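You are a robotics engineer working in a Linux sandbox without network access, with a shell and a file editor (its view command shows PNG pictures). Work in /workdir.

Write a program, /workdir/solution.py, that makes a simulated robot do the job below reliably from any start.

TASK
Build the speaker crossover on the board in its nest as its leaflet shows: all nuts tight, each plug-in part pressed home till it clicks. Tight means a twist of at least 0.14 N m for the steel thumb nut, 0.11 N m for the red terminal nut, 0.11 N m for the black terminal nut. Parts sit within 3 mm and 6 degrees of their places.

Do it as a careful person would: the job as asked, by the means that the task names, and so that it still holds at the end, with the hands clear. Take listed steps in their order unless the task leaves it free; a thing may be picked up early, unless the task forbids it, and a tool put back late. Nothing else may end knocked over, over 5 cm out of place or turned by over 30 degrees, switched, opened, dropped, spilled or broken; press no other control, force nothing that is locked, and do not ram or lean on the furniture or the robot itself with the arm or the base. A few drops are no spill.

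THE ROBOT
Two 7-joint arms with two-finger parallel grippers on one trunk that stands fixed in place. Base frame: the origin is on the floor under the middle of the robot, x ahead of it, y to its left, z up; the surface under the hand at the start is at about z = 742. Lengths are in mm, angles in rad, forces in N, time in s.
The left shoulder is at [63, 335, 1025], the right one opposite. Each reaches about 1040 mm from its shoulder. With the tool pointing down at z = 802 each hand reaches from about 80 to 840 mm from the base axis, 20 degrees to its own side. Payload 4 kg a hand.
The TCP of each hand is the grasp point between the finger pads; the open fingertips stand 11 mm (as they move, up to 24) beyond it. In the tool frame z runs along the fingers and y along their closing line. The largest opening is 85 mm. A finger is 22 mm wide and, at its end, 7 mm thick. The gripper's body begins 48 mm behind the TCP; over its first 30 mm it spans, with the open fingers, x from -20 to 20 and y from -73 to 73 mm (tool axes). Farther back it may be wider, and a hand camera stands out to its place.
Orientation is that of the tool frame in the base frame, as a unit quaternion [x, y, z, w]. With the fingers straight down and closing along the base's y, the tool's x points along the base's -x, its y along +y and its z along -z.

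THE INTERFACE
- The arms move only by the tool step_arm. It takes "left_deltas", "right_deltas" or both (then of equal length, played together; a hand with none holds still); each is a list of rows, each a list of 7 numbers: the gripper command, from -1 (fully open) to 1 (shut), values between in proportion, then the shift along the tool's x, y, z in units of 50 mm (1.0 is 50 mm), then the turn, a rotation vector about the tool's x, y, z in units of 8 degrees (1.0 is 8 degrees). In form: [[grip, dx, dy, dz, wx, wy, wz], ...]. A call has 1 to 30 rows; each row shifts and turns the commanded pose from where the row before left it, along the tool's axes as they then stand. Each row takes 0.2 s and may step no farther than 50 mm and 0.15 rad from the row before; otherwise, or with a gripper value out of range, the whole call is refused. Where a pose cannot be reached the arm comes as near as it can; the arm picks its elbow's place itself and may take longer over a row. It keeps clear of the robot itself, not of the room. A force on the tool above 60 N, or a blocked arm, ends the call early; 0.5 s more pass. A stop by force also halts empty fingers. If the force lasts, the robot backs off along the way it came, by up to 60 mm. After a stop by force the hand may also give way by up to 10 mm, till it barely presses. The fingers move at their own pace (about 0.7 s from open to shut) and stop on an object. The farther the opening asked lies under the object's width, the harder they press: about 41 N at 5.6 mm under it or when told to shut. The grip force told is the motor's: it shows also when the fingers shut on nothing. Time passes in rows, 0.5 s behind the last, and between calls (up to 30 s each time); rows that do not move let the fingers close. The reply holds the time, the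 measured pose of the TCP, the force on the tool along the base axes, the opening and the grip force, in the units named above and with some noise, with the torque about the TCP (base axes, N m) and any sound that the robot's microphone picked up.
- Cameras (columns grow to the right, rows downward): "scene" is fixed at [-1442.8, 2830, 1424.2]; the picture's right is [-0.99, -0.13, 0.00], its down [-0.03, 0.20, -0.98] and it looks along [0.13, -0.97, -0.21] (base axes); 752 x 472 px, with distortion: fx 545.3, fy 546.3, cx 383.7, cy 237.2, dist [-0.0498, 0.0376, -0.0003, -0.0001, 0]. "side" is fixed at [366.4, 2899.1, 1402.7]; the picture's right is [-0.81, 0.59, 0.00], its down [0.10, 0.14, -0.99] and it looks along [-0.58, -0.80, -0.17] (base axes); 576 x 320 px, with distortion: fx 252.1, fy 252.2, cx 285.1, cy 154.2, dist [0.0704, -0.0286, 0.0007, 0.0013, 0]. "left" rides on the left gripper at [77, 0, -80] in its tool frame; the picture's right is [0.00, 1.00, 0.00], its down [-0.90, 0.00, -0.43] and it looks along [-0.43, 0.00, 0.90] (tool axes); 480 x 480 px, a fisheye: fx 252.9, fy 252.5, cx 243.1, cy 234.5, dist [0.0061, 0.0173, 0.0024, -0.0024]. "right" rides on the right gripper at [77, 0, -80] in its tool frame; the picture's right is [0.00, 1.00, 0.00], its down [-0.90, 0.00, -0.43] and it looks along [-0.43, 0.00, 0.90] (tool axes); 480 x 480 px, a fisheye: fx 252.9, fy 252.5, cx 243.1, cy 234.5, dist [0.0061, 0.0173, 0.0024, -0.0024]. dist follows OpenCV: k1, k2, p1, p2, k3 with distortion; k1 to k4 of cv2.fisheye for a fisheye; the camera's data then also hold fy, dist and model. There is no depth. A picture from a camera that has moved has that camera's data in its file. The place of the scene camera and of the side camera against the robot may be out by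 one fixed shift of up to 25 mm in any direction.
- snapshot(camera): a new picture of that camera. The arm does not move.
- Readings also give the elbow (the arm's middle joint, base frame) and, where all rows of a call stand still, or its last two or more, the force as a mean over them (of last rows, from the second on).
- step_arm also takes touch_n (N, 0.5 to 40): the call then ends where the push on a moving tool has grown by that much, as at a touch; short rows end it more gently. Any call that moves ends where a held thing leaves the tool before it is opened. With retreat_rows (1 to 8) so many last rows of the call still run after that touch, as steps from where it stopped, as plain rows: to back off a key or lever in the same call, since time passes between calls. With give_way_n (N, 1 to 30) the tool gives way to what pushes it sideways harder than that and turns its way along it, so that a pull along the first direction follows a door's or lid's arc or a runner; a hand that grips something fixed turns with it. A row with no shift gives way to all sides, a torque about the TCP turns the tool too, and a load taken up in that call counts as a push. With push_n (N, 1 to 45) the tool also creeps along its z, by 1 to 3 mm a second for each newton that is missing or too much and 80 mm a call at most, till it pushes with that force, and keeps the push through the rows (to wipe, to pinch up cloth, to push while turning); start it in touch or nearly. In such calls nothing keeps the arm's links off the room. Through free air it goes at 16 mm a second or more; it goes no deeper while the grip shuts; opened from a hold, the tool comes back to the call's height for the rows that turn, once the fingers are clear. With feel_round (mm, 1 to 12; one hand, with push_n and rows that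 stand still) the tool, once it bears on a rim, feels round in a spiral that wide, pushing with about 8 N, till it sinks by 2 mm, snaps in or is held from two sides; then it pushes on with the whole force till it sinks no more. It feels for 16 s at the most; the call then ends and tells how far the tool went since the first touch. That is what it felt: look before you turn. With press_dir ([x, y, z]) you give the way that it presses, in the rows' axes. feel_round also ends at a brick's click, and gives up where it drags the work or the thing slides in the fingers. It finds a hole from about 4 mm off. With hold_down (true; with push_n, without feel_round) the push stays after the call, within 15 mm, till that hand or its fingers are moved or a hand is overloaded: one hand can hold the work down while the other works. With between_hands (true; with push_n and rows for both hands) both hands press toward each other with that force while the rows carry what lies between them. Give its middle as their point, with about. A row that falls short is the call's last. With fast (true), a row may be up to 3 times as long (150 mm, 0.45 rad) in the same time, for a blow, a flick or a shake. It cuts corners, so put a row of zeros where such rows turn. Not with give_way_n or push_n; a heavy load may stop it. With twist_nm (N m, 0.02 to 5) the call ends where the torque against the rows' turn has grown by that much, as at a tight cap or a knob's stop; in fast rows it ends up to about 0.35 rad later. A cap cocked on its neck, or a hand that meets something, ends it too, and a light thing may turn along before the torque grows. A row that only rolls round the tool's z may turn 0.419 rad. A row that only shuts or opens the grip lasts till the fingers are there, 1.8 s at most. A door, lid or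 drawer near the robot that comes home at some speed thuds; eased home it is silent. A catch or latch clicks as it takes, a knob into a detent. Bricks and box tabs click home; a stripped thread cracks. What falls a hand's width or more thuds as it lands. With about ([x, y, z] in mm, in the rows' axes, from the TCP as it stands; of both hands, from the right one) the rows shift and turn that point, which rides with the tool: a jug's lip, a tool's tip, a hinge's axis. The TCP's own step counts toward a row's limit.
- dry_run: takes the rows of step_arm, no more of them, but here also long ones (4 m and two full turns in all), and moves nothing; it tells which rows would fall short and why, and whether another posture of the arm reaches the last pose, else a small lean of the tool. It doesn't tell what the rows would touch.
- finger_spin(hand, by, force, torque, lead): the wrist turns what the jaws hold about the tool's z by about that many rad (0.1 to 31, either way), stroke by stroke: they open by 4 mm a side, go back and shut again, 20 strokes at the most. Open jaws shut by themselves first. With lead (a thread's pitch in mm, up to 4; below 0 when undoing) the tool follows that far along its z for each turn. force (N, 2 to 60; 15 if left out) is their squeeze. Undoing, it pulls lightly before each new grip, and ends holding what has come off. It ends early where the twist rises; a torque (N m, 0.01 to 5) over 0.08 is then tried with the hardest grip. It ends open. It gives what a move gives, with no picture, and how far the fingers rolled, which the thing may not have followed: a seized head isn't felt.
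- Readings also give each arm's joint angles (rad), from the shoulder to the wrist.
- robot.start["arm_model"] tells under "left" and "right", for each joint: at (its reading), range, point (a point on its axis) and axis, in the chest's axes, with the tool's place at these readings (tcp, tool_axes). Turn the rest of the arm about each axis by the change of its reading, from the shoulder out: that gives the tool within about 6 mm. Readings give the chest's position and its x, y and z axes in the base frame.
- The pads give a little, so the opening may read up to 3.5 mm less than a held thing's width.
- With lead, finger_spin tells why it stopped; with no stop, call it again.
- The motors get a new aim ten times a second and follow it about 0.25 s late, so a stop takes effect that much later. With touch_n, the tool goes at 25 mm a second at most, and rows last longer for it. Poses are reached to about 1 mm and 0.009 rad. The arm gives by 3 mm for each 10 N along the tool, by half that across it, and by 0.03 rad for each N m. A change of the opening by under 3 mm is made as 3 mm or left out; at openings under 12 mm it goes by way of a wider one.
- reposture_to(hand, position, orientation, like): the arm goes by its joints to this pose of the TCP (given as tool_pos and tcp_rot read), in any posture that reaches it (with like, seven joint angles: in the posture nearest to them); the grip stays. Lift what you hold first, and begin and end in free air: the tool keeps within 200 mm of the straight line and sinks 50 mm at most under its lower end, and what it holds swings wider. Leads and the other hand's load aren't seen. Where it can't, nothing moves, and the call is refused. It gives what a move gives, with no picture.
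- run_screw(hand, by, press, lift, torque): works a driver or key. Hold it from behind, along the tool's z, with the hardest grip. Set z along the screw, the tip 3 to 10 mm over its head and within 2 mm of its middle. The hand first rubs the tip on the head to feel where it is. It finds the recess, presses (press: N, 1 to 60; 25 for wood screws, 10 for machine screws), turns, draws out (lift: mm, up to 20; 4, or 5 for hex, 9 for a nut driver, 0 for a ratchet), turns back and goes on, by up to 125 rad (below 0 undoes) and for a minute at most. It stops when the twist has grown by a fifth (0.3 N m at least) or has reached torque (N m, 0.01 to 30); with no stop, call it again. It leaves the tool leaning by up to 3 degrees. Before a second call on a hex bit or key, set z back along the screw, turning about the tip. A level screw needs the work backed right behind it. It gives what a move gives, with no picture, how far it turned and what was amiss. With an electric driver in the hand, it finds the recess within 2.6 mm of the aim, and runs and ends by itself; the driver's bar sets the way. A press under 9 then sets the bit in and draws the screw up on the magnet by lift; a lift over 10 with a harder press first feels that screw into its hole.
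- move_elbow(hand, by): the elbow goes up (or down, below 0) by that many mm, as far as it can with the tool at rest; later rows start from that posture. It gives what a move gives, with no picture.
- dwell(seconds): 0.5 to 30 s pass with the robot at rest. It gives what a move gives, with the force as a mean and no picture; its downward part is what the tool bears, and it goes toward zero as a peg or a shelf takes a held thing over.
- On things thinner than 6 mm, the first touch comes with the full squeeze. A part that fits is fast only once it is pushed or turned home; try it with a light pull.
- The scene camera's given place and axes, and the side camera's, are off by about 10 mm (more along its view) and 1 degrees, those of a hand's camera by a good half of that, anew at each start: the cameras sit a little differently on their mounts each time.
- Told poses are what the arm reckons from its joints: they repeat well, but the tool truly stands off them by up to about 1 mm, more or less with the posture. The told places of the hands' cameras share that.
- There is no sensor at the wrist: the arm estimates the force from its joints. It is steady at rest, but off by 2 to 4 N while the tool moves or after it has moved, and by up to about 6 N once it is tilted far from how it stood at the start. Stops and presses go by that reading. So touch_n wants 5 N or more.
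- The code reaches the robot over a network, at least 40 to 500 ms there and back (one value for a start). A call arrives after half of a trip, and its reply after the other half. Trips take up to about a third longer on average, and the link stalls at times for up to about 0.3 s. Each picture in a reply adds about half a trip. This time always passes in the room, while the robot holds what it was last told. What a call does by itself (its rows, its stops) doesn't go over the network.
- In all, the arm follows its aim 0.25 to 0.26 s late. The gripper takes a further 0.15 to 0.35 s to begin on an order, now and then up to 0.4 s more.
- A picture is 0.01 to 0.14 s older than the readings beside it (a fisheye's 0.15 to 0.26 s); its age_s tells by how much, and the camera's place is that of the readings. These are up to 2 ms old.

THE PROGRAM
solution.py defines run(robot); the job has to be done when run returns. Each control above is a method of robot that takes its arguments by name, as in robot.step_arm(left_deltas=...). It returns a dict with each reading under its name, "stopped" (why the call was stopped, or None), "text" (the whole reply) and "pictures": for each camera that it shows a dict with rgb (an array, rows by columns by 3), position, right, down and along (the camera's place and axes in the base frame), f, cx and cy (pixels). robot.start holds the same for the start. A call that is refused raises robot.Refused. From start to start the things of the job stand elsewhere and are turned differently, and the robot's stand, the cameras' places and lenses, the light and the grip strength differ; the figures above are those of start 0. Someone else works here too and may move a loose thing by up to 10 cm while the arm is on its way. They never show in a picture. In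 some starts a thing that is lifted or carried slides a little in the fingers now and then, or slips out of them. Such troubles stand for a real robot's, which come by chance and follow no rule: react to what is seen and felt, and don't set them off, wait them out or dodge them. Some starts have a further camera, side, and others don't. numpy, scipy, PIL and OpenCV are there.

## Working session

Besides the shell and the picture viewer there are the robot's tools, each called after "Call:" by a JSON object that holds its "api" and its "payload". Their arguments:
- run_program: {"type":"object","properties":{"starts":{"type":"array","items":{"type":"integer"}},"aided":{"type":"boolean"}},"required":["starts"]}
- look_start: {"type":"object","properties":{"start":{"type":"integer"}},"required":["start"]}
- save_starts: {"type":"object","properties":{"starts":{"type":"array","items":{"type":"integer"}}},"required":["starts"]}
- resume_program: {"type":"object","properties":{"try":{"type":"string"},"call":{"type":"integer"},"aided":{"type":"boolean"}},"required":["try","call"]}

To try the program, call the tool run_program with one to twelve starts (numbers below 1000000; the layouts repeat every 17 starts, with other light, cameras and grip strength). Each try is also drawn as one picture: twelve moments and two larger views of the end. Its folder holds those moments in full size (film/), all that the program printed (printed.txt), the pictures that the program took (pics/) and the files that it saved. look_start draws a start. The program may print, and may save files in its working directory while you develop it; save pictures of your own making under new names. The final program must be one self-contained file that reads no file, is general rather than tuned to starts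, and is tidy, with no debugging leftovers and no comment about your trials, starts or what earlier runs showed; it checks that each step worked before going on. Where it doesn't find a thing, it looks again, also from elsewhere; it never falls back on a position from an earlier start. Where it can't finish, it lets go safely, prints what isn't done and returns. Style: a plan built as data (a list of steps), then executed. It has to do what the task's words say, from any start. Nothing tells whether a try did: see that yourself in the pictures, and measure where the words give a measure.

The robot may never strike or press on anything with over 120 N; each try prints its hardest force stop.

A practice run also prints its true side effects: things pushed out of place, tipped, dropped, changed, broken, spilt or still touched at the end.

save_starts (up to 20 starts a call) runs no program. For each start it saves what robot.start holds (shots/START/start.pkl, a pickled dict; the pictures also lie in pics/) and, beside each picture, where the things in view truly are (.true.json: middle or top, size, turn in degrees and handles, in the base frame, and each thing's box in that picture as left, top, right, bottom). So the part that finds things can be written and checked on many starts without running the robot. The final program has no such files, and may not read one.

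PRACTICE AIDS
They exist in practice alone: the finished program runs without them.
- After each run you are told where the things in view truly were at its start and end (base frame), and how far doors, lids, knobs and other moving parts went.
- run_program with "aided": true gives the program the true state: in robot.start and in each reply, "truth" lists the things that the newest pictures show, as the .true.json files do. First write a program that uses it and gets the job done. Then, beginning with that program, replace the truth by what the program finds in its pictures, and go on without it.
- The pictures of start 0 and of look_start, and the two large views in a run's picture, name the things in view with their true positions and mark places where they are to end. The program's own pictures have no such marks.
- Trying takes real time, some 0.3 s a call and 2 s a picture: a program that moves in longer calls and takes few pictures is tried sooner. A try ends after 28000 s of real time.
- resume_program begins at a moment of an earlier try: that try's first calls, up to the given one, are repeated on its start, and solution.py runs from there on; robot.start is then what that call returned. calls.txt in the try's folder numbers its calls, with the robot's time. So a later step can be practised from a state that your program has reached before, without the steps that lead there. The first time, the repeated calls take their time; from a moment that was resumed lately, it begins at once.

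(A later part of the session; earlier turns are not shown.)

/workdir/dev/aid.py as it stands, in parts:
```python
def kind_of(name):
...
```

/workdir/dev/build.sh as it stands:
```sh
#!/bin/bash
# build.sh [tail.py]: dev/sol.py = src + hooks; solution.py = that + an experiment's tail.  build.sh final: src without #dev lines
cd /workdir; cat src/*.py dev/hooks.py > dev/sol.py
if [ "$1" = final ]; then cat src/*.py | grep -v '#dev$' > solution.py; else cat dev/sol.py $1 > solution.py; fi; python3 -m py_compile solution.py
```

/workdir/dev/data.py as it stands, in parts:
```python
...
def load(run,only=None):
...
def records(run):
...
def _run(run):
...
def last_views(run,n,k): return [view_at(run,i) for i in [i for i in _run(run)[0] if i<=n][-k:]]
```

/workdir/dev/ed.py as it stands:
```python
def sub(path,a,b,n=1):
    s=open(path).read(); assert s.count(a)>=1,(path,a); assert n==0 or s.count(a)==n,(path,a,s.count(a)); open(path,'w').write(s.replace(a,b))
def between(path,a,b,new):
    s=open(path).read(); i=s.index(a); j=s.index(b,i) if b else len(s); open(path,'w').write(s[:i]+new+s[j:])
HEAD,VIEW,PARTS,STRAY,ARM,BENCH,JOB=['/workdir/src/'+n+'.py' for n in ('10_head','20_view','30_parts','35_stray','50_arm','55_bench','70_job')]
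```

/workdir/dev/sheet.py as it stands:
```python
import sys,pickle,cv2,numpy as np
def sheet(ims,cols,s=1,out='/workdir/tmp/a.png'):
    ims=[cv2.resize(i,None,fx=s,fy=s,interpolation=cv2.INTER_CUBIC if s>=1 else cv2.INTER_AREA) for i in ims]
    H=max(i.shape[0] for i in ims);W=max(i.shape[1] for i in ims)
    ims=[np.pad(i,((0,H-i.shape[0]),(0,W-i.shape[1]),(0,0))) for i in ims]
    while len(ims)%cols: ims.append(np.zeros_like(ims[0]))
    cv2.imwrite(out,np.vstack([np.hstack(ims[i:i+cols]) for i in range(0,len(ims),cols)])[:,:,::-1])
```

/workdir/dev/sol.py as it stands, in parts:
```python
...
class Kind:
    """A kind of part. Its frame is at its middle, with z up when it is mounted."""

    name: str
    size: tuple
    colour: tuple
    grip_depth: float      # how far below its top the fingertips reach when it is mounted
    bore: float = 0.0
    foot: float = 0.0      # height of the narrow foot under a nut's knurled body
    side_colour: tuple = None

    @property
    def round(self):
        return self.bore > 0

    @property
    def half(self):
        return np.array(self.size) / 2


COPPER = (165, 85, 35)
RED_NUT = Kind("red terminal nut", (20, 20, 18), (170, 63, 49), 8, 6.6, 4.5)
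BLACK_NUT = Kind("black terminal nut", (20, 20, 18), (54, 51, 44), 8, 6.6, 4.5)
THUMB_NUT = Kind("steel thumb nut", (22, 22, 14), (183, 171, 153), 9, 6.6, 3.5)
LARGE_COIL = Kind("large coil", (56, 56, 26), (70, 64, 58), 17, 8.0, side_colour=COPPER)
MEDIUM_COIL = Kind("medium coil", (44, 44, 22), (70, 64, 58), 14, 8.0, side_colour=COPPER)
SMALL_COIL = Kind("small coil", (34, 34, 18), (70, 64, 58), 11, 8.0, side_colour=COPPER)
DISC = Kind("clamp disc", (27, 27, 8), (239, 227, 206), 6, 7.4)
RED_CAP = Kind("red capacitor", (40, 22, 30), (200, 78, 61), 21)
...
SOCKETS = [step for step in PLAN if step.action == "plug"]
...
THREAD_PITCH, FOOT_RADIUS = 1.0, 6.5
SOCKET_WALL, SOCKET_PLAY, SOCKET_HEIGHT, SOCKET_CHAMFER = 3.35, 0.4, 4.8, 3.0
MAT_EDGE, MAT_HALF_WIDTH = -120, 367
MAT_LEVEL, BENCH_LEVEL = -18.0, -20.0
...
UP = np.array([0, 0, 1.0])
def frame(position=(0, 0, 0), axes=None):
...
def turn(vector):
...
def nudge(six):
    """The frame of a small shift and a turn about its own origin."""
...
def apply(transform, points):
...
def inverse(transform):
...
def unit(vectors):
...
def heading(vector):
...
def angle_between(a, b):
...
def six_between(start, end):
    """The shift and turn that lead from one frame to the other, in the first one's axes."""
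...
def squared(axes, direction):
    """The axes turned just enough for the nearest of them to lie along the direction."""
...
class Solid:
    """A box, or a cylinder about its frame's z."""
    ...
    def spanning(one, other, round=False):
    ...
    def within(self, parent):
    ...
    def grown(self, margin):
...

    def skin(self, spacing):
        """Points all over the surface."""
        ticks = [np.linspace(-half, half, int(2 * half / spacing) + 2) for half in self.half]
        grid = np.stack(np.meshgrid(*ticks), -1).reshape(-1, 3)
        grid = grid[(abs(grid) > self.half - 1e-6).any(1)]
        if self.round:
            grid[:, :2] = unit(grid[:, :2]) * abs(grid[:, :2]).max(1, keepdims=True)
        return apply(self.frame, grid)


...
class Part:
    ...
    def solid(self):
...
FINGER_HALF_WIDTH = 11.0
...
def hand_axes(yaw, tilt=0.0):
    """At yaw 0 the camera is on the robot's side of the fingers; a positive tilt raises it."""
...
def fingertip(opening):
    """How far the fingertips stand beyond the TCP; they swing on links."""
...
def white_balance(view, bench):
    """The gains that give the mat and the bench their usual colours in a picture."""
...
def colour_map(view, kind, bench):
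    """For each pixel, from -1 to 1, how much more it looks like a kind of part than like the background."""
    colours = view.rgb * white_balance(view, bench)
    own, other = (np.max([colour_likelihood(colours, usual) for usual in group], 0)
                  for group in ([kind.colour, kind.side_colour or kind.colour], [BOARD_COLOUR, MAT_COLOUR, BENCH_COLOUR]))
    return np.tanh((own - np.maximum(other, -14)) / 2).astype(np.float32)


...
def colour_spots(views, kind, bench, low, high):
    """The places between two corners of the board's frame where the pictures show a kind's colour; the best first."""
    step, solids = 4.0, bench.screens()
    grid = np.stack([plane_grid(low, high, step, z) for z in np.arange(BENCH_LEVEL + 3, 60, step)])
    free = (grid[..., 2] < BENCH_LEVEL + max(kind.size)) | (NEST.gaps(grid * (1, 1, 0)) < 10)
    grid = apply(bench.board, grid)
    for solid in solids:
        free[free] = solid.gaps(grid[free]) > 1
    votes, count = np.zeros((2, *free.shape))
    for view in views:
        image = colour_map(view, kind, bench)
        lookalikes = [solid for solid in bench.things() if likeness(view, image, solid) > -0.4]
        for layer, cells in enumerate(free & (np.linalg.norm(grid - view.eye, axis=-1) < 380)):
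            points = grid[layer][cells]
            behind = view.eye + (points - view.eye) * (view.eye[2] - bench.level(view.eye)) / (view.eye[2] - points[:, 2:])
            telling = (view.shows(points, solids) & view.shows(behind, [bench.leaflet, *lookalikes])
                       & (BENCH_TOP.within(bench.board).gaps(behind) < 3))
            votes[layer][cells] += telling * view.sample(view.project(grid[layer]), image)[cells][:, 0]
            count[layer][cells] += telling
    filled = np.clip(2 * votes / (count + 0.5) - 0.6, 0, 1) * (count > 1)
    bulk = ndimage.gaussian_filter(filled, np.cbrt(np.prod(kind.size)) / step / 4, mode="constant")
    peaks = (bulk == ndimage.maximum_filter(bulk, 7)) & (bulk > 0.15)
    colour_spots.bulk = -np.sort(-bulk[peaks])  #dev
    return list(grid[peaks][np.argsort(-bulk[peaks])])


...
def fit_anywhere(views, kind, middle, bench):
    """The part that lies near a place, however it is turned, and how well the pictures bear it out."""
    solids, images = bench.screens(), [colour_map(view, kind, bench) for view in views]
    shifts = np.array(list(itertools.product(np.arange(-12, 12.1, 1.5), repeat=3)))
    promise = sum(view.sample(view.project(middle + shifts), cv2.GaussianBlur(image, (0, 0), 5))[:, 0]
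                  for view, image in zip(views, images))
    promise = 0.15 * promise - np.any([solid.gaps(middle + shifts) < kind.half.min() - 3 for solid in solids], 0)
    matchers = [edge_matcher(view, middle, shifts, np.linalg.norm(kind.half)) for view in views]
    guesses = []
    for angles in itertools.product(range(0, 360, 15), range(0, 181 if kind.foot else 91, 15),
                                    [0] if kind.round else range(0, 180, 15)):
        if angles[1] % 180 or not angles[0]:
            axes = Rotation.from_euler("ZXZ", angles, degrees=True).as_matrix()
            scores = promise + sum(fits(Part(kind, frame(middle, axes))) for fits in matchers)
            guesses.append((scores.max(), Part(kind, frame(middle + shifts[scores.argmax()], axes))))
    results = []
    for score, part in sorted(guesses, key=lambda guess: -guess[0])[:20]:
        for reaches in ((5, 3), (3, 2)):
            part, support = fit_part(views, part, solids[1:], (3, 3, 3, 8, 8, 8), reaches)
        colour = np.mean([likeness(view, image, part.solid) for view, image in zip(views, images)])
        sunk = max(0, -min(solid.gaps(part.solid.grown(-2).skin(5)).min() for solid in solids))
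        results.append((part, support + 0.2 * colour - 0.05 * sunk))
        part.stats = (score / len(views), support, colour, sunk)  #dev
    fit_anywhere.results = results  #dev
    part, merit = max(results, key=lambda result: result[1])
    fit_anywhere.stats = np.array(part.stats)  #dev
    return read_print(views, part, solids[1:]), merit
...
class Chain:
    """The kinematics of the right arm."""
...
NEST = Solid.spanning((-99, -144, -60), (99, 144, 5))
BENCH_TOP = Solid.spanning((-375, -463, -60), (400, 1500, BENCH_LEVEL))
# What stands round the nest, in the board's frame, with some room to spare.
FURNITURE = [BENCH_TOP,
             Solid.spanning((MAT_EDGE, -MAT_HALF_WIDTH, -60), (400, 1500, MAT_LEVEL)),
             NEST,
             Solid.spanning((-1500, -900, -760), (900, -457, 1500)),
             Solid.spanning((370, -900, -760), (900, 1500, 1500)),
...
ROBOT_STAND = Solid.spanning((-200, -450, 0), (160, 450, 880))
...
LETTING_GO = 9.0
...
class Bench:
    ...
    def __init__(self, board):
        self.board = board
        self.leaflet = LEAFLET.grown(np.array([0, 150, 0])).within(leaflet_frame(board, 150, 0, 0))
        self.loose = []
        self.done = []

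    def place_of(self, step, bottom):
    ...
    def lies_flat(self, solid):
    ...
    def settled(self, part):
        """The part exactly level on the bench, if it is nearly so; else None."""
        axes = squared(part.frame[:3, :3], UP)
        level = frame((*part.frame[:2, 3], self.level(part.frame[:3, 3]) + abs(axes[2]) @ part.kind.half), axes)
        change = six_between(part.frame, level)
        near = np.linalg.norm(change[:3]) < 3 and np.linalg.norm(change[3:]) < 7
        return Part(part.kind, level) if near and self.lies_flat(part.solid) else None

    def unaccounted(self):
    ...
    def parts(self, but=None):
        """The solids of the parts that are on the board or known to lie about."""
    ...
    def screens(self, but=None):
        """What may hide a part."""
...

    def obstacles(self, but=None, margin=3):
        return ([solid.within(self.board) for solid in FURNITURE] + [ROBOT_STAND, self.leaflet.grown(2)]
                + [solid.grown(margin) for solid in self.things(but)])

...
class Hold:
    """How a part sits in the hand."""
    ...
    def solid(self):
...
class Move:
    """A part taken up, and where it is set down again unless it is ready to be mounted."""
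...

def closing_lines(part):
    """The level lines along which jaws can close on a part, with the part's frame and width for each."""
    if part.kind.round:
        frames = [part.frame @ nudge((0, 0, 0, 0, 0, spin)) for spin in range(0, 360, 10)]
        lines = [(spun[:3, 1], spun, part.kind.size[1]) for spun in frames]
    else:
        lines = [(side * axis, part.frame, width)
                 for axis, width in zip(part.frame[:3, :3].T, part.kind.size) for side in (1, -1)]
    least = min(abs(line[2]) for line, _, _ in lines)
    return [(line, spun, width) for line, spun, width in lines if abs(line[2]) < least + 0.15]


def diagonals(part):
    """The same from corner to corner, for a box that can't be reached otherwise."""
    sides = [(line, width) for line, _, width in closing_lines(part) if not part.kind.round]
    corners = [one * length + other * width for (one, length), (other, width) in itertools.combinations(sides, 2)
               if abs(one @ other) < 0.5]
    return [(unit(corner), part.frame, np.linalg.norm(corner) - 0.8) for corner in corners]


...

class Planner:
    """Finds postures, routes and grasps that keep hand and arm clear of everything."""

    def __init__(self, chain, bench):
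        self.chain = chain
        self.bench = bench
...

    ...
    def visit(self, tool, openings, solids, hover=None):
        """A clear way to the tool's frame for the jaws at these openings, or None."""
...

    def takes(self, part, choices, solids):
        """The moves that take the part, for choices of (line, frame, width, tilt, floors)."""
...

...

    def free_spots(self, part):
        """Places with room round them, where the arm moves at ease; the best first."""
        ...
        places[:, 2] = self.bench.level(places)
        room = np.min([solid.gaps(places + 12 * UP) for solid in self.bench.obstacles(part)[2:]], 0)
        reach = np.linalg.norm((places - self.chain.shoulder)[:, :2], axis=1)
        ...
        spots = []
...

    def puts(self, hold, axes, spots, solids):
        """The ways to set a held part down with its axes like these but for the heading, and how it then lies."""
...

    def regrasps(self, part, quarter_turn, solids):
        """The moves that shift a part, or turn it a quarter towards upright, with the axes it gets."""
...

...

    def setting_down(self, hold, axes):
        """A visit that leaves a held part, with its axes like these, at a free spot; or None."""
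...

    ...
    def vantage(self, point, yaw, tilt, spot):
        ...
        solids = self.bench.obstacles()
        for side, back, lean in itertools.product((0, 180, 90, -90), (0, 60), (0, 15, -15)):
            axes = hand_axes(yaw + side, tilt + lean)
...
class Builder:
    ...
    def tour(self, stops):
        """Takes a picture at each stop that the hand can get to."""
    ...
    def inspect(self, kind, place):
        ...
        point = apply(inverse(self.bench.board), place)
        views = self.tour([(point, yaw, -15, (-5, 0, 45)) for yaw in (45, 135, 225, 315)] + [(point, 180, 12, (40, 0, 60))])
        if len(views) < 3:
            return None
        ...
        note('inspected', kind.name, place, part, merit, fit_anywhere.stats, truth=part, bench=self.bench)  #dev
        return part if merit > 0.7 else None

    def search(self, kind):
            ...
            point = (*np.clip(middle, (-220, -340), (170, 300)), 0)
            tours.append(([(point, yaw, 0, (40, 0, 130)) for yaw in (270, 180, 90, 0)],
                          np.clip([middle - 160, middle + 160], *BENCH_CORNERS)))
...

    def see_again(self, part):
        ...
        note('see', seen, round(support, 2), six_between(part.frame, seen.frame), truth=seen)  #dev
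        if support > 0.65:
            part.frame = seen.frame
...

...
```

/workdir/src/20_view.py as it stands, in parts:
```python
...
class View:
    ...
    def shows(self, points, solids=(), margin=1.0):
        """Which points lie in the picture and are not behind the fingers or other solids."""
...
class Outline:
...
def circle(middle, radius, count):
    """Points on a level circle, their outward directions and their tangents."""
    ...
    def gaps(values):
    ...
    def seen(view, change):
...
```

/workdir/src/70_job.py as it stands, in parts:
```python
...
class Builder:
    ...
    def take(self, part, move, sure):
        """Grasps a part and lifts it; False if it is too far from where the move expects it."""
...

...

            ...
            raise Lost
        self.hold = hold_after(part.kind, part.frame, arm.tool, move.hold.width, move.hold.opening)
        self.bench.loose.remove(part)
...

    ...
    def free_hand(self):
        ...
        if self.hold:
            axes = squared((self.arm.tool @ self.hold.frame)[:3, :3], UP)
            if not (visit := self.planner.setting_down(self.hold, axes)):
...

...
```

View /workdir/tmp/a.png

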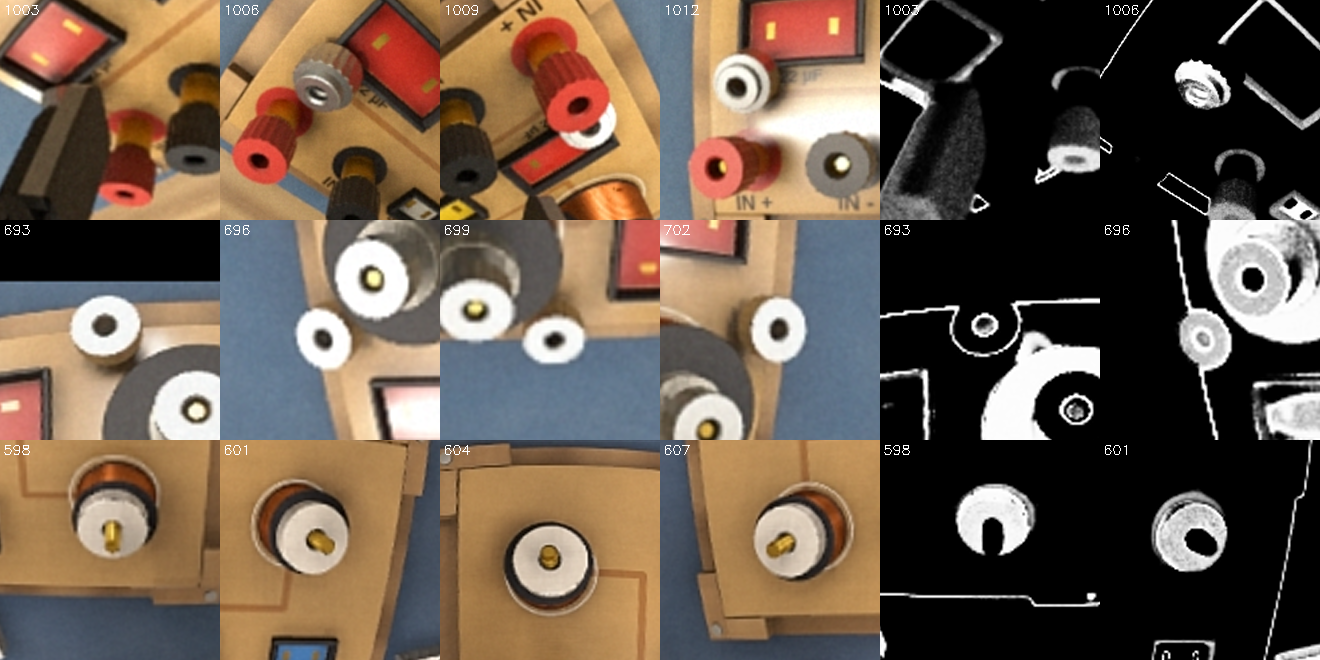

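```bash
cd /workdir; cat > tmp/cases.py <<'E'
import sys;sys.path.insert(0,'/workdir/dev')
from data import *
S=[];I=[]
for d in sorted(glob.glob('/workdir/runs/'+sys.argv[1]+'_*/bench.pkl')):
    run=d.split('/')[-2]; R=records(run); seen=set(); D=_run(run)[0] if 0 else None
    import data; D=data._run(run)[0]; found=[(int(n),l) for n,l in []]
    acc={}; n=0
    for l in open(f'/workdir/runs/{run}/trace.txt'):
        if l[0]=='#': n=int(l.split()[0][1:])
        import re; m=re.match(r'\s+inspected ([A-Za-z ]+) \[(.*?)\] <.*?\[(.*?)\] top=\[(.*?)\].*> (-?[0-9.]+)',l)
        if m and float(m[5])>0.7: acc[n]=np.array(m[3].split(),float)
    for n,what,kind,args,bench in R:
        k=[i for i in D if i<=n][-1]
        known=[s.frame[:3,3] for s in bench.parts()]
        T=[t for i in [i for i in D if i<=n][-4:][::-1] for t in D[i][0].get('truth') or [] if kind_of(t['name']) is kind and min(np.linalg.norm(np.array(t['centre'])-q) for q in known+[np.zeros(3)])>3.5]
        if what=='search':
            c=args[3]; pos=np.array(T[0]['centre']) if T else next((acc[i] for i in sorted(acc) if n<i<n+60),None)
            if pos is None: continue
            key=(kind.name,tuple((pos/5).round()),c[2]-c[0]>400)
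            loc=apply(inverse(bench.board),pos)
            if key in seen or not ((loc[:2]>c[:2])&(loc[:2]<c[2:])).all(): continue
            seen.add(key); S.append((run,n,kind.name,c,pos,args[0]))
        else:
            T=[t for t in T if np.linalg.norm(np.array(t['centre'])-args[0])<20]
            key=('i',kind.name,tuple((args[0]/5).round()))
            if key in seen: continue
            seen.add(key); I.append((run,n,kind.name,args[0],T[0] if T else None,n in acc))
pickle.dump((S,I),open(f'/workdir/tmp/cases{sys.argv[1]}.pkl','wb')); print(len(S),sum(s[3][2]-s[3][0]>400 for s in S),len(I),sum(i[4] is not None for i in I),sum(i[5] for i in I))
E
python3 tmp/cases.py 013
cat > tmp/t_spots.py <<'E'
import sys;sys.path.insert(0,'/workdir/dev')
from data import *
from multiprocessing import Pool
S,I=pickle.load(open('/workdir/tmp/cases013.pkl','rb'))
if len(sys.argv)>1: S=[s for s in S if any(a in s[2] for a in sys.argv[1:])]
def one(s):
    run,n,name,c,pos,outl=s; _,_,kind,_,bench=[r for r in records(run) if r[0]==n and r[1]=='search'][0]
    sp=colour_spots(last_views(run,n,9 if c[2]-c[0]>400 else 4),kind,bench,c[:2],c[2:]); d=[abs(p-pos).max() for p in sp]
    k=next((i for i,x in enumerate(d) if x<13),-1)
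    return k,f"{run[-3:]} {n} {name[:12]} {apply(inverse(bench.board),pos).round()} wide={int(c[2]-c[0]>400)} edge={outl} rank={k} d={min(d+[999]):.0f} {colour_spots.bulk[:4]}"
with Pool(2) as P: R=P.map(one,S)
print(np.bincount([r[0]+1 for r in R])); [print(r[1]) for r in R if r[0]!=0]
E
time python3 tmp/t_spots.py
```

```text
156 24 238 132 142
[ 12 105  16   3   0   0   0   0   4   8   1   1   1   2   0   0   0   0   0   0   0   0   0   0   0   1   0   0   0   0   0   0   0   0   0   0   0   0   0   0   0   0
   0   0   0   0   0   0   0   0   0   0   0   0   0   0   0   0   0   0   0   0   0   0   0   0   0   0   0   0   0   0   0   0   0   0   0   0   0   0   0   0   0   0
   0   0   0   0   0   0   0   0   0   0   0   0   0   0   0   0   0   0   0   0   0   0   0   0   0   1   0   0   0   0   0   0   0   0   0   0   0   0   0   1]
534 620 steel thumb  [ 29. 243. -11.] wide=1 edge=1 rank=7 d=2 [0.96 0.96 0.96 0.96]
534 916 steel thumb  [-80. 240. -14.] wide=1 edge=1 rank=8 d=5 [0.96 0.96 0.96 0.96]
534 1057 steel thumb  [-36. 112.  10.] wide=1 edge=0 rank=8 d=3 [0.96 0.96 0.96 0.96]
534 2610 blue capacit [-23. 167.  -7.] wide=0 edge=1 rank=-1 d=193 [0.31]
534 2957 yellow capac [-218. -137.   -7.] wide=1 edge=1 rank=1 d=11 [0.41 0.22]
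534 3050 yellow capac [-149.   57.   -7.] wide=0 edge=1 rank=1 d=10 [0.51 0.2 ]
534 3714 white resist [-210. -106.  -14.] wide=0 edge=1 rank=2 d=6 [0.59 0.27 0.27 0.19]
534 3730 white resist [-212. -142.  -14.] wide=0 edge=1 rank=-1 d=24 [0.72]
534 3783 white resist [-208. -140.  -14.] wide=0 edge=1 rank=1 d=9 [0.55 0.31 0.25]
534 3846 white resist [-178. -139.   -3.] wide=0 edge=1 rank=2 d=6 [0.68 0.27 0.23]
534 3862 white resist [-201. -129.  -11.] wide=0 edge=1 rank=-1 d=56 [0.71]
534 4094 white resist [-224. -232.  -14.] wide=1 edge=1 rank=8 d=5 [0.99 0.99 0.99 0.98]
535 496 clamp disc [103. 255. -14.] wide=1 edge=1 rank=8 d=9 [0.98 0.97 0.97 0.97]
535 539 clamp disc [102. 250. -14.] wide=0 edge=1 rank=108 d=8 [0.99 0.99 0.99 0.99]
535 702 steel thumb  [ 18. 126.   7.] wide=0 edge=0 rank=-1 d=90 [0.36 0.31]
535 763 steel thumb  [ 18. 126.   7.] wide=1 edge=0 rank=7 d=4 [0.96 0.96 0.96 0.96]
535 3395 white resist [-228. -251.  -14.] wide=0 edge=1 rank=-1 d=999 []
535 3439 white resist [-228. -251.  -14.] wide=1 edge=1 rank=8 d=5 [0.99 0.99 0.98 0.98]
537 1884 green LOW pl [-137. -182.  -12.] wide=0 edge=1 rank=1 d=7 [0.44 0.19]
537 2288 white resist [-186. -211.  -14.] wide=1 edge=1 rank=7 d=5 [0.99 0.99 0.99 0.97]
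538 954 blue capacit [-223. -276.   -9.] wide=1 edge=1 rank=1 d=4 [0.88 0.62]
538 1003 blue capacit [-224. -283.   -9.] wide=0 edge=1 rank=1 d=4 [0.92 0.75]
538 1415 red capacito [-67. 214.  -3.] wide=0 edge=1 rank=1 d=10 [0.63 0.55]
539 268 large coil [ 26. 126.  13.] wide=0 edge=0 rank=-1 d=14 [0.93]
539 1484 white resist [-205. -186.  -14.] wide=0 edge=1 rank=-1 d=999 []
539 1528 white resist [-205. -186.  -14.] wide=1 edge=1 rank=8 d=5 [0.99 0.99 0.99 0.97]
541 164 large coil [-193.   92.   -7.] wide=0 edge=1 rank=-1 d=14 [0.92]
541 503 steel thumb  [ 30. 295. -11.] wide=0 edge=1 rank=24 d=2 [0.97 0.97 0.97 0.97]
541 787 yellow capac [-185. -177.  -11.] wide=0 edge=1 rank=-1 d=999 []
541 1099 red capacito [-63. 268.  -3.] wide=0 edge=1 rank=1 d=10 [0.55 0.46]
541 1246 orange HIGH  [-194.  -82.  -13.] wide=0 edge=1 rank=1 d=8 [0.37 0.36]
542 496 clamp disc [-183. -176.  -16.] wide=1 edge=1 rank=11 d=7 [0.98 0.97 0.97 0.97]
542 1064 red capacito [-169. -167.   -9.] wide=0 edge=1 rank=-1 d=14 [0.47]
542 1236 orange HIGH  [ -99. -204.   -8.] wide=0 edge=1 rank=1 d=5 [0.45 0.24]
542 1745 white resist [-77. 218.  -9.] wide=1 edge=1 rank=12 d=11 [0.99 0.99 0.98 0.98]
543 450 clamp disc [-177.  224.  -16.] wide=1 edge=1 rank=9 d=7 [0.98 0.97 0.97 0.97]
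543 668 steel thumb  [-86. 221. -11.] wide=1 edge=1 rank=8 d=6 [0.96 0.96 0.96 0.96]
543 744 steel thumb  [ 45. -80.  39.] wide=1 edge=0 rank=12 d=8 [0.96 0.96 0.96 0.96]
544 519 steel thumb  [-238.  157.  -14.] wide=0 edge=1 rank=2 d=5 [0.64 0.63 0.56]
544 604 steel thumb  [-267.  155.  -14.] wide=0 edge=1 rank=1 d=6 [0.2  0.16]
544 647 steel thumb  [-273.  164.  -14.] wide=0 edge=1 rank=-1 d=999 []
545 424 clamp disc [ 70. 263. -14.] wide=1 edge=1 rank=7 d=10 [0.98 0.97 0.97 0.97]
545 468 clamp disc [ 65. 194. -14.] wide=0 edge=1 rank=8 d=13 [0.45 0.45 0.45 0.45]
545 600 steel thumb  [ 73. 299. -11.] wide=0 edge=1 rank=122 d=2 [0.97 0.97 0.97 0.97]
545 732 steel thumb  [ 73. 299. -11.] wide=1 edge=1 rank=10 d=2 [0.96 0.96 0.96 0.96]
545 904 blue capacit [ -55. -214.   -6.] wide=0 edge=1 rank=1 d=1 [0.9  0.84 0.4 ]
545 1247 blue capacit [-39.  82.  14.] wide=0 edge=0 rank=1 d=9 [0.4  0.34]
545 1340 yellow capac [-177.  -99.   -7.] wide=0 edge=1 rank=1 d=13 [0.3  0.16]
545 1794 green LOW pl [-201.  260.  -12.] wide=0 edge=1 rank=-1 d=123 [0.21]
545 2136 white resist [-166. -205.  -14.] wide=0 edge=1 rank=1 d=6 [0.92 0.9  0.26]
545 2186 white resist [-183. -145.  -14.] wide=0 edge=1 rank=1 d=9 [0.94 0.9  0.25]
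real	4m7.784s
user	8m2.492s
sys	0m2.512s
```

```bash
cd /workdir; python3 - <<'E'
exec(open('dev/ed.py').read())
sub(HEAD,'''    side_colour: tuple = None
''','''    other_colour: tuple = None
''')
sub(HEAD,'side_colour=COPPER','other_colour=COPPER',0)
sub(HEAD,'COPPER = (165, 85, 35)','COPPER, GLEAM = (165, 85, 35), (255, 255, 255)')
sub(HEAD,'(183, 171, 153), 9, 6.6, 3.5)','(183, 171, 153), 9, 6.6, 3.5, other_colour=GLEAM)')
sub(HEAD,'(239, 227, 206), 6, 7.4)','(239, 227, 206), 6, 7.4, other_colour=GLEAM)')
sub(STRAY,'kind.side_colour','kind.other_colour')
sub(STRAY,'colours = view.rgb * white_balance(view, bench)','colours = np.where(view.rgb > 248, 255, np.minimum(view.rgb * white_balance(view, bench), 255))')
sub(STRAY,'view.shows(behind, [bench.leaflet, *lookalikes])','view.shows(behind, [bench.leaflet, GREY_MAT.within(bench.board), *lookalikes])')
sub(BENCH,'# What stands round','GREY_MAT = Solid.spanning((MAT_EDGE - 5, MAT_HALF_WIDTH - 5, -60), (400, 1500, MAT_LEVEL + 5))\n# What stands round')
sub(STRAY,'np.arange(-12, 12.1, 1.5), repeat=3)))','np.linspace(-1, 1, 17), repeat=3))) * (8 + 0.4 * kind.half.max())')
sub(STRAY,'''        sunk = max(0, -min(solid.gaps(part.solid.grown(-2).skin(5)).min() for solid in solids))
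        results.append((part, support + 0.2 * colour - 0.05 * sunk))
        part.stats = (score / len(views), support, colour, sunk)  #dev
''','''        results.append((part, support + 0.2 * colour - 0.05 * bench.unrest(part)))
        part.stats = (score / len(views), support, colour, bench.unrest(part))  #dev
''')
sub(BENCH,'''FURNITURE = [BENCH_TOP,
             Solid.spanning((MAT_EDGE, -MAT_HALF_WIDTH, -60), (400, 1500, MAT_LEVEL)),
             NEST,
''','''FURNITURE = [BENCH_TOP, MAT, NEST,
''')
sub(BENCH,'GREY_MAT =','MAT = Solid.spanning((MAT_EDGE, -MAT_HALF_WIDTH, -60), (400, 1500, MAT_LEVEL))\nGREY_MAT =')
sub(BENCH,'''    def obstacles(self''','''    def unrest(self, part):
        """How far a part, were it there, would be sunk into other things or hang in the air."""
        points = part.skin(4)
        sunk = -min(solid.gaps(points).min() for solid in [MAT.within(self.board), *self.screens()])
        return max(sunk - 1, min(solid.gaps(points).min() for solid in self.obstacles()) - 1, 0)

    def obstacles(self''')
sub(HEAD,'''    @property
    def turns_to_go''','''    def skin(self, spacing):
        """Points all over the surface, a nut's foot being narrower than its body."""
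        points = Solid(np.eye(4), self.kind.half, self.kind.round).skin(spacing)
        points[points[:, 2] < self.kind.foot - self.kind.half[2] - 0.1, :2] *= FOOT_RADIUS / self.kind.half[0]
        return apply(self.frame, points)

    @property
    def turns_to_go''')
sub(BENCH,'        self.loose = []\n','        self.loose = []\n        self.suspects = []      # room to keep out of round a part that is yet to be made out\n')
sub(BENCH,'[ROBOT_STAND, self.leaflet.grown(2)]\n','[ROBOT_STAND, self.leaflet.grown(2)] + self.suspects\n')
sub(BENCH,'itertools.product((0, 180, 90, -90), (0, 60), (0, 15, -15))','itertools.product((0, 180, 90, -90), (0, 25, 60), (0, 15, -15))')
sub(JOB,'''        views = self.tour([(point, yaw, -15, (-5, 0, 45)) for yaw in (45, 135, 225, 315)] + [(point, 180, 12, (40, 0, 60))])
''','''        self.bench.suspects = [Solid(frame(place), np.linalg.norm(kind.half) + np.array([10, 10, 8]), round=True)]
        views = self.tour([(point, yaw, -15, (-5, 0, 50)) for yaw in (45, 135, 225, 315)] + [(point, 180, 12, (40, 0, 60))])
        self.bench.suspects = []
''')
sub(JOB,'merit > 0.7 else','merit > 0.55 else')
sub(JOB,'support > 0.65','support > 0.58',0)
sub(JOB,'(point, yaw, 0, (40, 0, 130))','(point, yaw, -10, (25, 0, 130))')
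E
dev/build.sh dev/x_stress.py; sed -i 's/^if len(sys.argv)>1: S=.*/S=[s for s in S if s[5]==0 or any(a in s[2] for a in sys.argv[1:])]/' tmp/t_spots.py; time python3 tmp/t_spots.py steel disc
```

```text
[ 6 32  2]
534 377 clamp disc [ 17. 196. -14.] wide=0 edge=1 rank=-1 d=15 [0.29 0.29 0.22 0.21]
535 539 clamp disc [102. 250. -14.] wide=0 edge=1 rank=1 d=12 [0.28 0.24 0.21 0.2 ]
539 268 large coil [ 26. 126.  13.] wide=0 edge=0 rank=-1 d=14 [0.93]
542 496 clamp disc [-183. -176.  -16.] wide=1 edge=1 rank=-1 d=292 [0.26 0.25 0.24 0.24]
544 360 clamp disc [ 75. 164. -15.] wide=0 edge=1 rank=-1 d=132 [0.16]
544 604 steel thumb  [-267.  155.  -14.] wide=0 edge=1 rank=-1 d=999 []
544 647 steel thumb  [-273.  164.  -14.] wide=0 edge=1 rank=-1 d=999 []
545 1247 blue capacit [-39.  82.  14.] wide=0 edge=0 rank=1 d=9 [0.4  0.34]
real	1m24.481s
user	2m42.354s
sys	0m1.425s
```

```bash
cd /workdir; cat > tmp/t_insp.py <<'E'
import sys;sys.path.insert(0,'/workdir/dev')
from data import *
from multiprocessing import Pool
S,I=pickle.load(open('/workdir/tmp/cases'+sys.argv[1]+'.pkl','rb'))
if len(sys.argv)>2: I=[s for s in I if any(a in s[2] for a in sys.argv[2:])]
def one(s):
    run,n,name,place,t,acc=s; _,_,kind,_,bench=[r for r in records(run) if r[0]==n and r[1]=='inspected'][0]
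    V=last_views(run,n,5); p,m=fit_anywhere(V,kind,place,bench); tilt=np.degrees(np.arccos(p.frame[2,2].clip(-1,1)))
    moved_=t and len({tuple(np.round(np.array(x['centre'])/3)) for v in V for x in v.truth if x['name']==t['name'] and np.linalg.norm(np.array(x['centre'])-t['centre'])<25})>1
    if t is None: return ('none' if not acc else 'unk'),m,f"{run[-3:]} {n} {name[:12]} {p.frame[:3,3].round()} m={m:.2f} {fit_anywhere.stats}"
    e=p.frame[:3,3]-t['centre']; dt=min(abs(tilt-t['tilt']),abs(180-tilt-t['tilt']) if kind.round and not kind.foot else 999)
    return ('moved' if moved_ else 'ok' if abs(e).max()<3 and dt<8 else 'BAD'),m,f"{run[-3:]} {n} {name[:12]} e={e.round(1)} tilt={tilt:.0f}/{t['tilt']} m={m:.2f} {fit_anywhere.stats}"
with Pool(2) as P: R=P.map(one,I)
for k in ('ok','BAD','moved','unk','none'):
    r=sorted([x for x in R if x[0]==k],key=lambda x:x[1]); print(k,len(r))
    for x in (r[-4:] if k=='none' else r if k=='BAD' else r[:5] if k!='moved' else []): print('   ',x[2])
E
time python3 tmp/t_insp.py 013 nut coil disc
```

```text
ok 37
    534 1211 steel thumb  e=[ 0.4 -1.8  0. ] tilt=158/159 m=0.56 [0.39 0.58 0.02 0.37]
    534 996 steel thumb  e=[ 0.4 -1.9  0.1] tilt=158/159 m=0.58 [ 0.42  0.59 -0.    0.19]
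    534 1641 steel thumb  e=[ 0.4 -2.  -0.1] tilt=158/159 m=0.59 [0.42 0.61 0.   0.47]
    534 637 steel thumb  e=[ 0.6 -2.1 -0.4] tilt=178/180 m=0.65 [0.56 0.54 0.52 0.  ]
    544 535 steel thumb  e=[-0.5  0.8  0.3] tilt=179/180 m=0.70 [0.5  0.66 0.24 0.  ]
BAD 0
moved 0
unk 0
none 71
    534 1718 steel thumb  [ 775. -113.  753.] m=0.40 [0.31 0.25 0.73 0.  ]
    543 868 steel thumb  [668. -26. 763.] m=0.41 [0.32 0.22 0.94 0.  ]
    534 653 steel thumb  [ 790. -110.  755.] m=0.44 [0.28 0.29 0.74 0.  ]
    534 840 steel thumb  [ 540. -247.  749.] m=0.61 [0.58 0.5  0.55 0.  ]
real	2m43.975s
user	5m11.283s
sys	0m3.049s
```

```bash
cd /workdir; python3 - <<'E'
exec(open('dev/ed.py').read())
sub(STRAY,'support + 0.2 * colour -','support + 0.2 * min(colour, 0.5) -')
sub(JOB,'merit > 0.55 else','merit > 0.5 else')
sub(HEAD,'''    def skin(self, spacing):
        """Points all over the surface, a nut''','''    def reach(self, direction):
        """How far the part reaches from its middle in a direction."""
        x, y, z = abs(direction @ self.frame[:3, :3]) * self.kind.half
        return (np.hypot(x, y) if self.kind.round else x + y) + z

    def skin(self, spacing):
        """Points all over the surface, a nut''')
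sub(BENCH,'''FURNITURE = [BENCH_TOP, MAT, NEST,
''','''FURNITURE = [BENCH_TOP, MAT,
             Solid.spanning((-99, -144, -60), (99, 144, 2)),
             *(Solid.spanning((99 * x, 144 * y, 0), (66 * x, 111 * y, 5)) for x in (-1, 1) for y in (-1, 1)),
             *(Solid(frame((step.x, step.y, 0)), np.r_[step.kind.half[[1, 0]] + SOCKET_WALL + 1, 5.5]) for step in SOCKETS),
''')
between(BENCH,'def closing_lines(','class Planner','''def closing_lines(part, slope=0.15):
    """The lines along which jaws can close on a part, if nearly level, with the part's frame and width for each."""
    lines = [(side * axis, part.frame, width) for axis, width in zip(part.frame[:3, :3].T, part.kind.size) for side in (1, -1)]
    if part.kind.round:
        frames = [part.frame @ nudge((0, 0, 0, 0, 0, spin)) for spin in range(0, 360, 10)]
        lines = [(spun[:3, 1], spun, part.kind.size[1]) for spun in frames] + lines[4:]
    least = min(abs(line[2]) for line, _, _ in lines)
    return sorted((one for one in lines if abs(one[0][2]) < least + slope), key=lambda one: round(abs(one[0][2]), 1))


def diagonals(part):
    """The same from corner to corner, for a box that can't be reached otherwise."""
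    sides = [(line, width) for line, _, width in closing_lines(part) if not part.kind.round]
    corners = [one * length + other * width for (one, length), (other, width) in itertools.combinations(sides, 2)
               if abs(one @ other) < 0.5]
    return [(unit(corner), part.frame, np.linalg.norm(corner) - 0.8) for corner in corners]


def grasp(part, axes, width, floors, aside):
    """The tool's frame for a grasp whose fingertips keep their distance from some of the part's faces.

    `floors` holds that distance with the direction, seen from the part's middle, of each such face.
    """
    tip = axes @ (aside, 0, 8)
    for distance, way in floors:
        most = part.reach(way) - distance - FINGER_HALF_WIDTH * abs(way @ axes[:, 0])
        tip -= way * max(0, tip @ way - most)
    return frame(part.frame[:3, 3] + tip - fingertip(width) * axes[:, 2], axes)


def hold_after(part, tool, width, opening):
    """How the part will sit once the jaws have centred it and, unless they meet its corners, squared it."""
    held = inverse(tool) @ part.frame
    axes = held[:3, :3]
    if part.kind.round and width == part.kind.size[1]:
        axes = axes @ turn(UP * (heading(axes[1]) - 90))
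    axes = squared(axes, np.array([0, 1.0, 0])) if width in part.kind.size else axes
    return Hold(part.kind, frame(held[:3, 3] * (1, 0, 1), axes), width, opening)


def has_purchase(hold):
    """Whether both pads bear on the part well inside their rims."""
    points = Part(hold.kind, hold.frame).skin(2)
    covered = (abs(points[:, 0]) < FINGER_HALF_WIDTH - 1.5) & (points[:, 2] < fingertip(hold.width) - 3)
    return all((covered & (side * points[:, 1] > (side * points[:, 1]).max() - 0.5)).any() for side in (1, -1))


''')
between(BENCH,'    def takes(','    def free_spots','''    def takes(self, part, choices, solids, spares=(16, LETTING_GO)):
        """The moves that take the part, for choices of (line, width, tilt, floors, aside)."""
        for spare, (line, width, tilt, floors, aside) in itertools.product(spares, choices):
            tool = grasp(part, hand_axes(heading(line) - 90, tilt), width, floors, aside)
            hold = hold_after(part, tool, width, round(2 * part.reach(tool[:3, 1])) + spare)
            if has_purchase(hold) and (visit := self.visit(tool, (hold.opening, width), solids)):
                yield Move(hold, visit)

    def mounting_move(self, part, solids):
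        """An upright grasp from which the part can go on the board."""
        kind = part.kind
        if part.turns_to_go or not self.bench.settled(part):
            return None
        choices = [(line, width, 0, [(kind.size[2] - kind.grip_depth, -UP)], 0) for line, width in closing_lines(part)
                   if kind.round or abs(line @ part.frame[:3, 1]) > 0.9]
        return next(self.takes(part, sorted(choices, key=lambda choice: choice[0][1]), solids), None)

''')
between(BENCH,'    def regrasps(','    def setting_down','''    def turning_moves(self, part, solids):
        """The moves that turn a part a quarter towards upright, with the axes it gets."""
        for tilt, (line, width) in itertools.product((-38, 52, -32, 58, -44, 46), closing_lines(part)):
            tipping = turn(-np.sign(tilt) * 90 * unit(line * (1, 1, 0)))
            if Part(part.kind, frame(axes=part.levelled(tipping))).turns_to_go == part.turns_to_go - 1:
                choice = (line, width, tilt, [(2.5, -UP), (2.5, -UP @ tipping)], 0)
                for move in itertools.islice(self.takes(part, [choice], solids), 1):
                    yield move, part.levelled(tipping)

    def shifting_moves(self, part, solids, tight):
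        """The moves that only shift a part; in a tight place also with less room and off its middle."""
        lines = closing_lines(part, 0.5 if tight else 0.15)
        tilts, asides = (0, 15, -15, 28, -28, 40, 52), (0, 4, -4, 8, -8, 12, -12) if tight else (0,)
        floors = (2.5, 6, 10, 15, 20) if tight or not self.bench.settled(part) else (2.5,)
        for aside, tilt, (line, width) in [*itertools.product(asides, tilts, lines),
                                           *itertools.product([0], tilts, diagonals(part))]:
            choices = [(line, width, tilt, [(floor, -UP)], aside) for floor in floors]
            for move in itertools.islice(self.takes(part, choices, solids, (6,) if tight else (16, LETTING_GO)), 1):
                yield move, part.levelled()

    def first_move(self, part, original, shifts, tight=False):
        """The first of the moves that bring a part into the hand upright, with so many shifts at most."""
        solids = self.bench.obstacles(original)
        if move := self.mounting_move(part, solids):
            return move
        options = [(self.turning_moves(part, solids), shifts)] * (part.turns_to_go > 0)
        options += [(self.shifting_moves(part, self.bench.obstacles(original, 1.5) if tight else solids, tight), shifts - 1)]
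        for moves, shifts_left in options[:None if shifts else -1]:
            spots = self.free_spots(original)
            for move, axes in itertools.islice(moves, 4):
                for put, after in itertools.islice(self.puts(move.hold, axes, spots, solids), 12):
                    if self.first_move(after, original, shifts_left):
                        return Move(move.hold, move.take, put)
        return None

    def next_move(self, part):
        """The simplest way to begin with a part; or None."""
        for shifts, tight in ((0, False), (1, False), (2, False), (1, True)):
            if move := self.first_move(part, part, shifts, tight):
                return move
        return None

''')
sub(BENCH,'''"""The lines along which jaws can close on a part, if nearly level, with the part's frame and width for each."""
    lines = [(side * axis, part.frame, width) for axis, width in zip(part.frame[:3, :3].T, part.kind.size) for side in (1, -1)]
    if part.kind.round:
        frames = [part.frame @ nudge((0, 0, 0, 0, 0, spin)) for spin in range(0, 360, 10)]
        lines = [(spun[:3, 1], spun, part.kind.size[1]) for spun in frames] + lines[4:]
    least = min(abs(line[2]) for line, _, _ in lines)
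''','''"""The lines along which jaws can close on a part, if nearly level, with the part's width along each."""
    lines = [(side * axis, width) for axis, width in zip(part.frame[:3, :3].T, part.kind.size) for side in (1, -1)]
    if part.kind.round:
        lines[:4] = [(part.frame[:3, :3] @ outward, part.kind.size[1]) for outward in circle(0, 1, 36)[1]]
    least = min(abs(line[2]) for line, _ in lines)
''')
sub(BENCH,'''    sides = [(line, width) for line, _, width in closing_lines(part) if not part.kind.round]
''','''    sides = [] if part.kind.round else closing_lines(part)
''')
sub(BENCH,'(unit(corner), part.frame, np.linalg.norm(corner) - 0.8)','(unit(corner), np.linalg.norm(corner) - 0.8)')
sub(HEAD,'''    def reach(self, direction):''','''    def levelled(self, tipping=np.eye(3)):
        """The axes with which the part would rest on a level surface, after being tipped."""
        axes = tipping @ self.frame[:3, :3]
        if self.kind.round and abs(axes[2, 2]) < 0.9:
            axes = axes @ turn(UP * heading(axes[2]))
        return squared(axes, UP)

    def reach(self, direction):''')
sub(BENCH,'''        axes = squared(part.frame[:3, :3], UP)
        level = frame((*part.frame[:2, 3], self.level(part.frame[:3, 3]) + abs(axes[2]) @ part.kind.half), axes)
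        change = six_between(part.frame, level)
        near = np.linalg.norm(change[:3]) < 3 and np.linalg.norm(change[3:]) < 7
        return Part(part.kind, level) if near and self.lies_flat(part.solid) else None
''','''        axes = part.levelled()
        level = frame((*part.frame[:2, 3], self.level(part.frame[:3, 3]) + abs(axes[2]) @ part.kind.half), axes)
        lean = max(angle_between(*pair) for pair in [*zip(axes.T, part.frame[:3, :3].T)][2 * part.kind.round:])
        near = abs(level[2, 3] - part.frame[2, 3]) < 3 and lean < 7
        return Part(part.kind, level) if near and self.lies_flat(part.solid) else None
''')
sub(JOB,'hold_after(part.kind, part.frame, arm.tool,','hold_after(part, arm.tool,')
sub(JOB,'axes = squared((self.arm.tool @ self.hold.frame)[:3, :3], UP)','axes = Part(self.hold.kind, self.arm.tool @ self.hold.frame).levelled()')
sub(BENCH,"self.bench.obstacles(part)[2:]","self.bench.obstacles(part)[2:]")
E
grep -n "planned\[2, 2\]" -A3 src/70_job.py; dev/build.sh dev/x_stress.py; cat > tmp/t_reach.py <<'E'
import sys;sys.path.insert(0,'/workdir/dev')
from data import *
from multiprocessing import Pool
import re,os
def cases(no):
    f=f'/workdir/tmp/parts{no}.pkl'
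    if os.path.exists(f): return pickle.load(open(f,'rb'))
    S,I=pickle.load(open(f'/workdir/tmp/cases{no}.pkl','rb'))
    with Pool(2) as P: out=P.map(fit,[i for i in I if i[5] or i[4]])
    pickle.dump(out,open(f,'wb')); return out
def fit(s):
    run,n,name,place,t,acc=s; _,_,kind,_,bench=[r for r in records(run) if r[0]==n and r[1]=='inspected'][0]
    p,m=fit_anywhere(last_views(run,n,5),kind,place,bench); return run,n,p.frame,m,t
def one(c):
    run,n,fr,m,t=c; _,_,kind,_,bench=[r for r in records(run) if r[0]==n and r[1]=='inspected'][0]
    p=Part(kind,fr); p=bench.settled(p) or p; bench.loose.append(p); pl=Planner(Chain(pickle.load(open(f'/workdir/runs/{run}/log.pkl','rb'))[2]),bench); t0=time.time(); mv=pl.next_move(p)
    tight=mv and mv.hold.opening-2*p.reach(mv.take.tool[:3,1])<7.5
    return (mv is None or tight or not bench.settled(p)),f"{run[-3:]} {n} {kind.name[:12]} {apply(inverse(bench.board),fr[:3,3]).round()} tilt={angle_between(fr[:3,2],UP):.0f} "+('NONE' if mv is None else f"{'TIGHT' if tight else ''} w={mv.hold.width:.0f}/{mv.hold.opening:.0f} at={(mv.hold.frame[:3,3]-(0,0,fingertip(mv.hold.width))).round()} tooltilt={angle_between(mv.take.tool[:3,2],-UP):.0f} put={mv.put is not None and round(angle_between(mv.put.tool[:3,2],-UP))}")+f" {time.time()-t0:.0f}s"
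if __name__=='__main__':
    C=[c for c in cases(sys.argv[1]) if c[3]>0.5]
    with Pool(2) as P: R=P.map(one,C,1)
    print(len(R)); [print(r[1]) for r in R if r[0]]
E
time python3 tmp/t_reach.py 013
```

```text
181:            twist = 0 if part.kind.round and abs(planned[2, 2]) > 0.9 else heading((part.frame @ inverse(planned))[:, 0])
182-            return frame(part.frame[:3, 3], turn((0, 0, twist))) @ frame(-planned[:3, 3]) @ move.take.tool
183-
184-        if not self.see_again(part) and not sure:
Still running in the background as job /tmp/bash_jobs.1000/692b71ed717f (pid 7055).
```

```bash
cd /workdir; ls -la tmp/parts013.pkl; top -bn1 | head -12
```

```text
-rw-r--r-- 1 agent agent 52833 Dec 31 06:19 tmp/parts013.pkl
top - 06:33:15 up  7:39,  0 users,  load average: 2.00, 2.00, 1.77
Tasks: 84 total, 3 running, 81 sleep, 0 d-sleep, 0 stopped, 0 zombie
%Cpu(s):100.0 us,  0.0 sy,  0.0 ni,  0.0 id,  0.0 wa,  0.0 hi,  0.0 si,  0.0 st 
MiB Mem :   3984.7 total,   3485.5 free,    442.8 used,    314.1 buff/cache     
MiB Swap:      0.0 total,      0.0 free,      0.0 used.   3542.0 avail Mem 

  PID USER      PR  NI    VIRT    RES    SHR S  %CPU  %MEM     TIME+ COMMAND
 7073 agent     20   0  603652  61968  14832 R  99.3   1.5  13:58.76 python3.13
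 7072 agent     20   0  604964  62828  15324 R  94.3   1.5  14:00.48 python3.13
    1 root      10 -10   66828  14312  10196 S   0.0   0.4   2:08.10 process_a+
    2 root      20   0       0      0      0 S   0.0   0.0   0:00.00 kthreadd
    3 root      20   0       0      0      0 S   0.0   0.0   0:00.00 pool_work+
```

```bash
cd /workdir; kill -- -$(cat /tmp/bash_jobs.1000/692b71ed717f/pid); sed -i 's/with Pool(2) as P: R=P.map(one,C,1)/C=[c for c in C if len(sys.argv)<3 or f"{c[0][-3:]}:{c[1]}" in sys.argv[2:]]\n    with Pool(2) as P: [print(r[1],flush=True) for r in P.imap_unordered(one,C) if r[0] or float(r[1].split()[-1][:-1])>15]/; /print(len(R)); \[print/d' tmp/t_reach.py; timeout 100 python3 tmp/plan_all.py 0 & timeout 150 python3 tmp/t_reach.py 013; wait
```

```text
534 996 steel thumb  [-36. 110.  10.] tilt=158  w=22/40 at=[-0.  0. -2.] tooltilt=32 put=38 1s
534 1211 steel thumb  [-36. 110.  10.] tilt=158  w=22/40 at=[-0. -0. -2.] tooltilt=32 put=38 1s
0 1 1 1 1 1 1 1 1 1 1 1 2 3 2 2 2 2 3 2 2 13
mount pieces zmax zmean low cpu . j1 rad [ 4.75 74.86 60.44  1.    0.13  0.   -0.4   0.98] [ 9.   99.34 86.71  1.    0.25  0.   -0.04  2.95] -1.0258129141701562
put pieces zmax zmean low cpu . j1 rad [ 9.   48.66 37.35  1.    0.44  1.   -0.61  3.89] [ 14.   120.57  94.86   1.     0.69   1.    -0.12   6.32] -1.0258129141701562
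```

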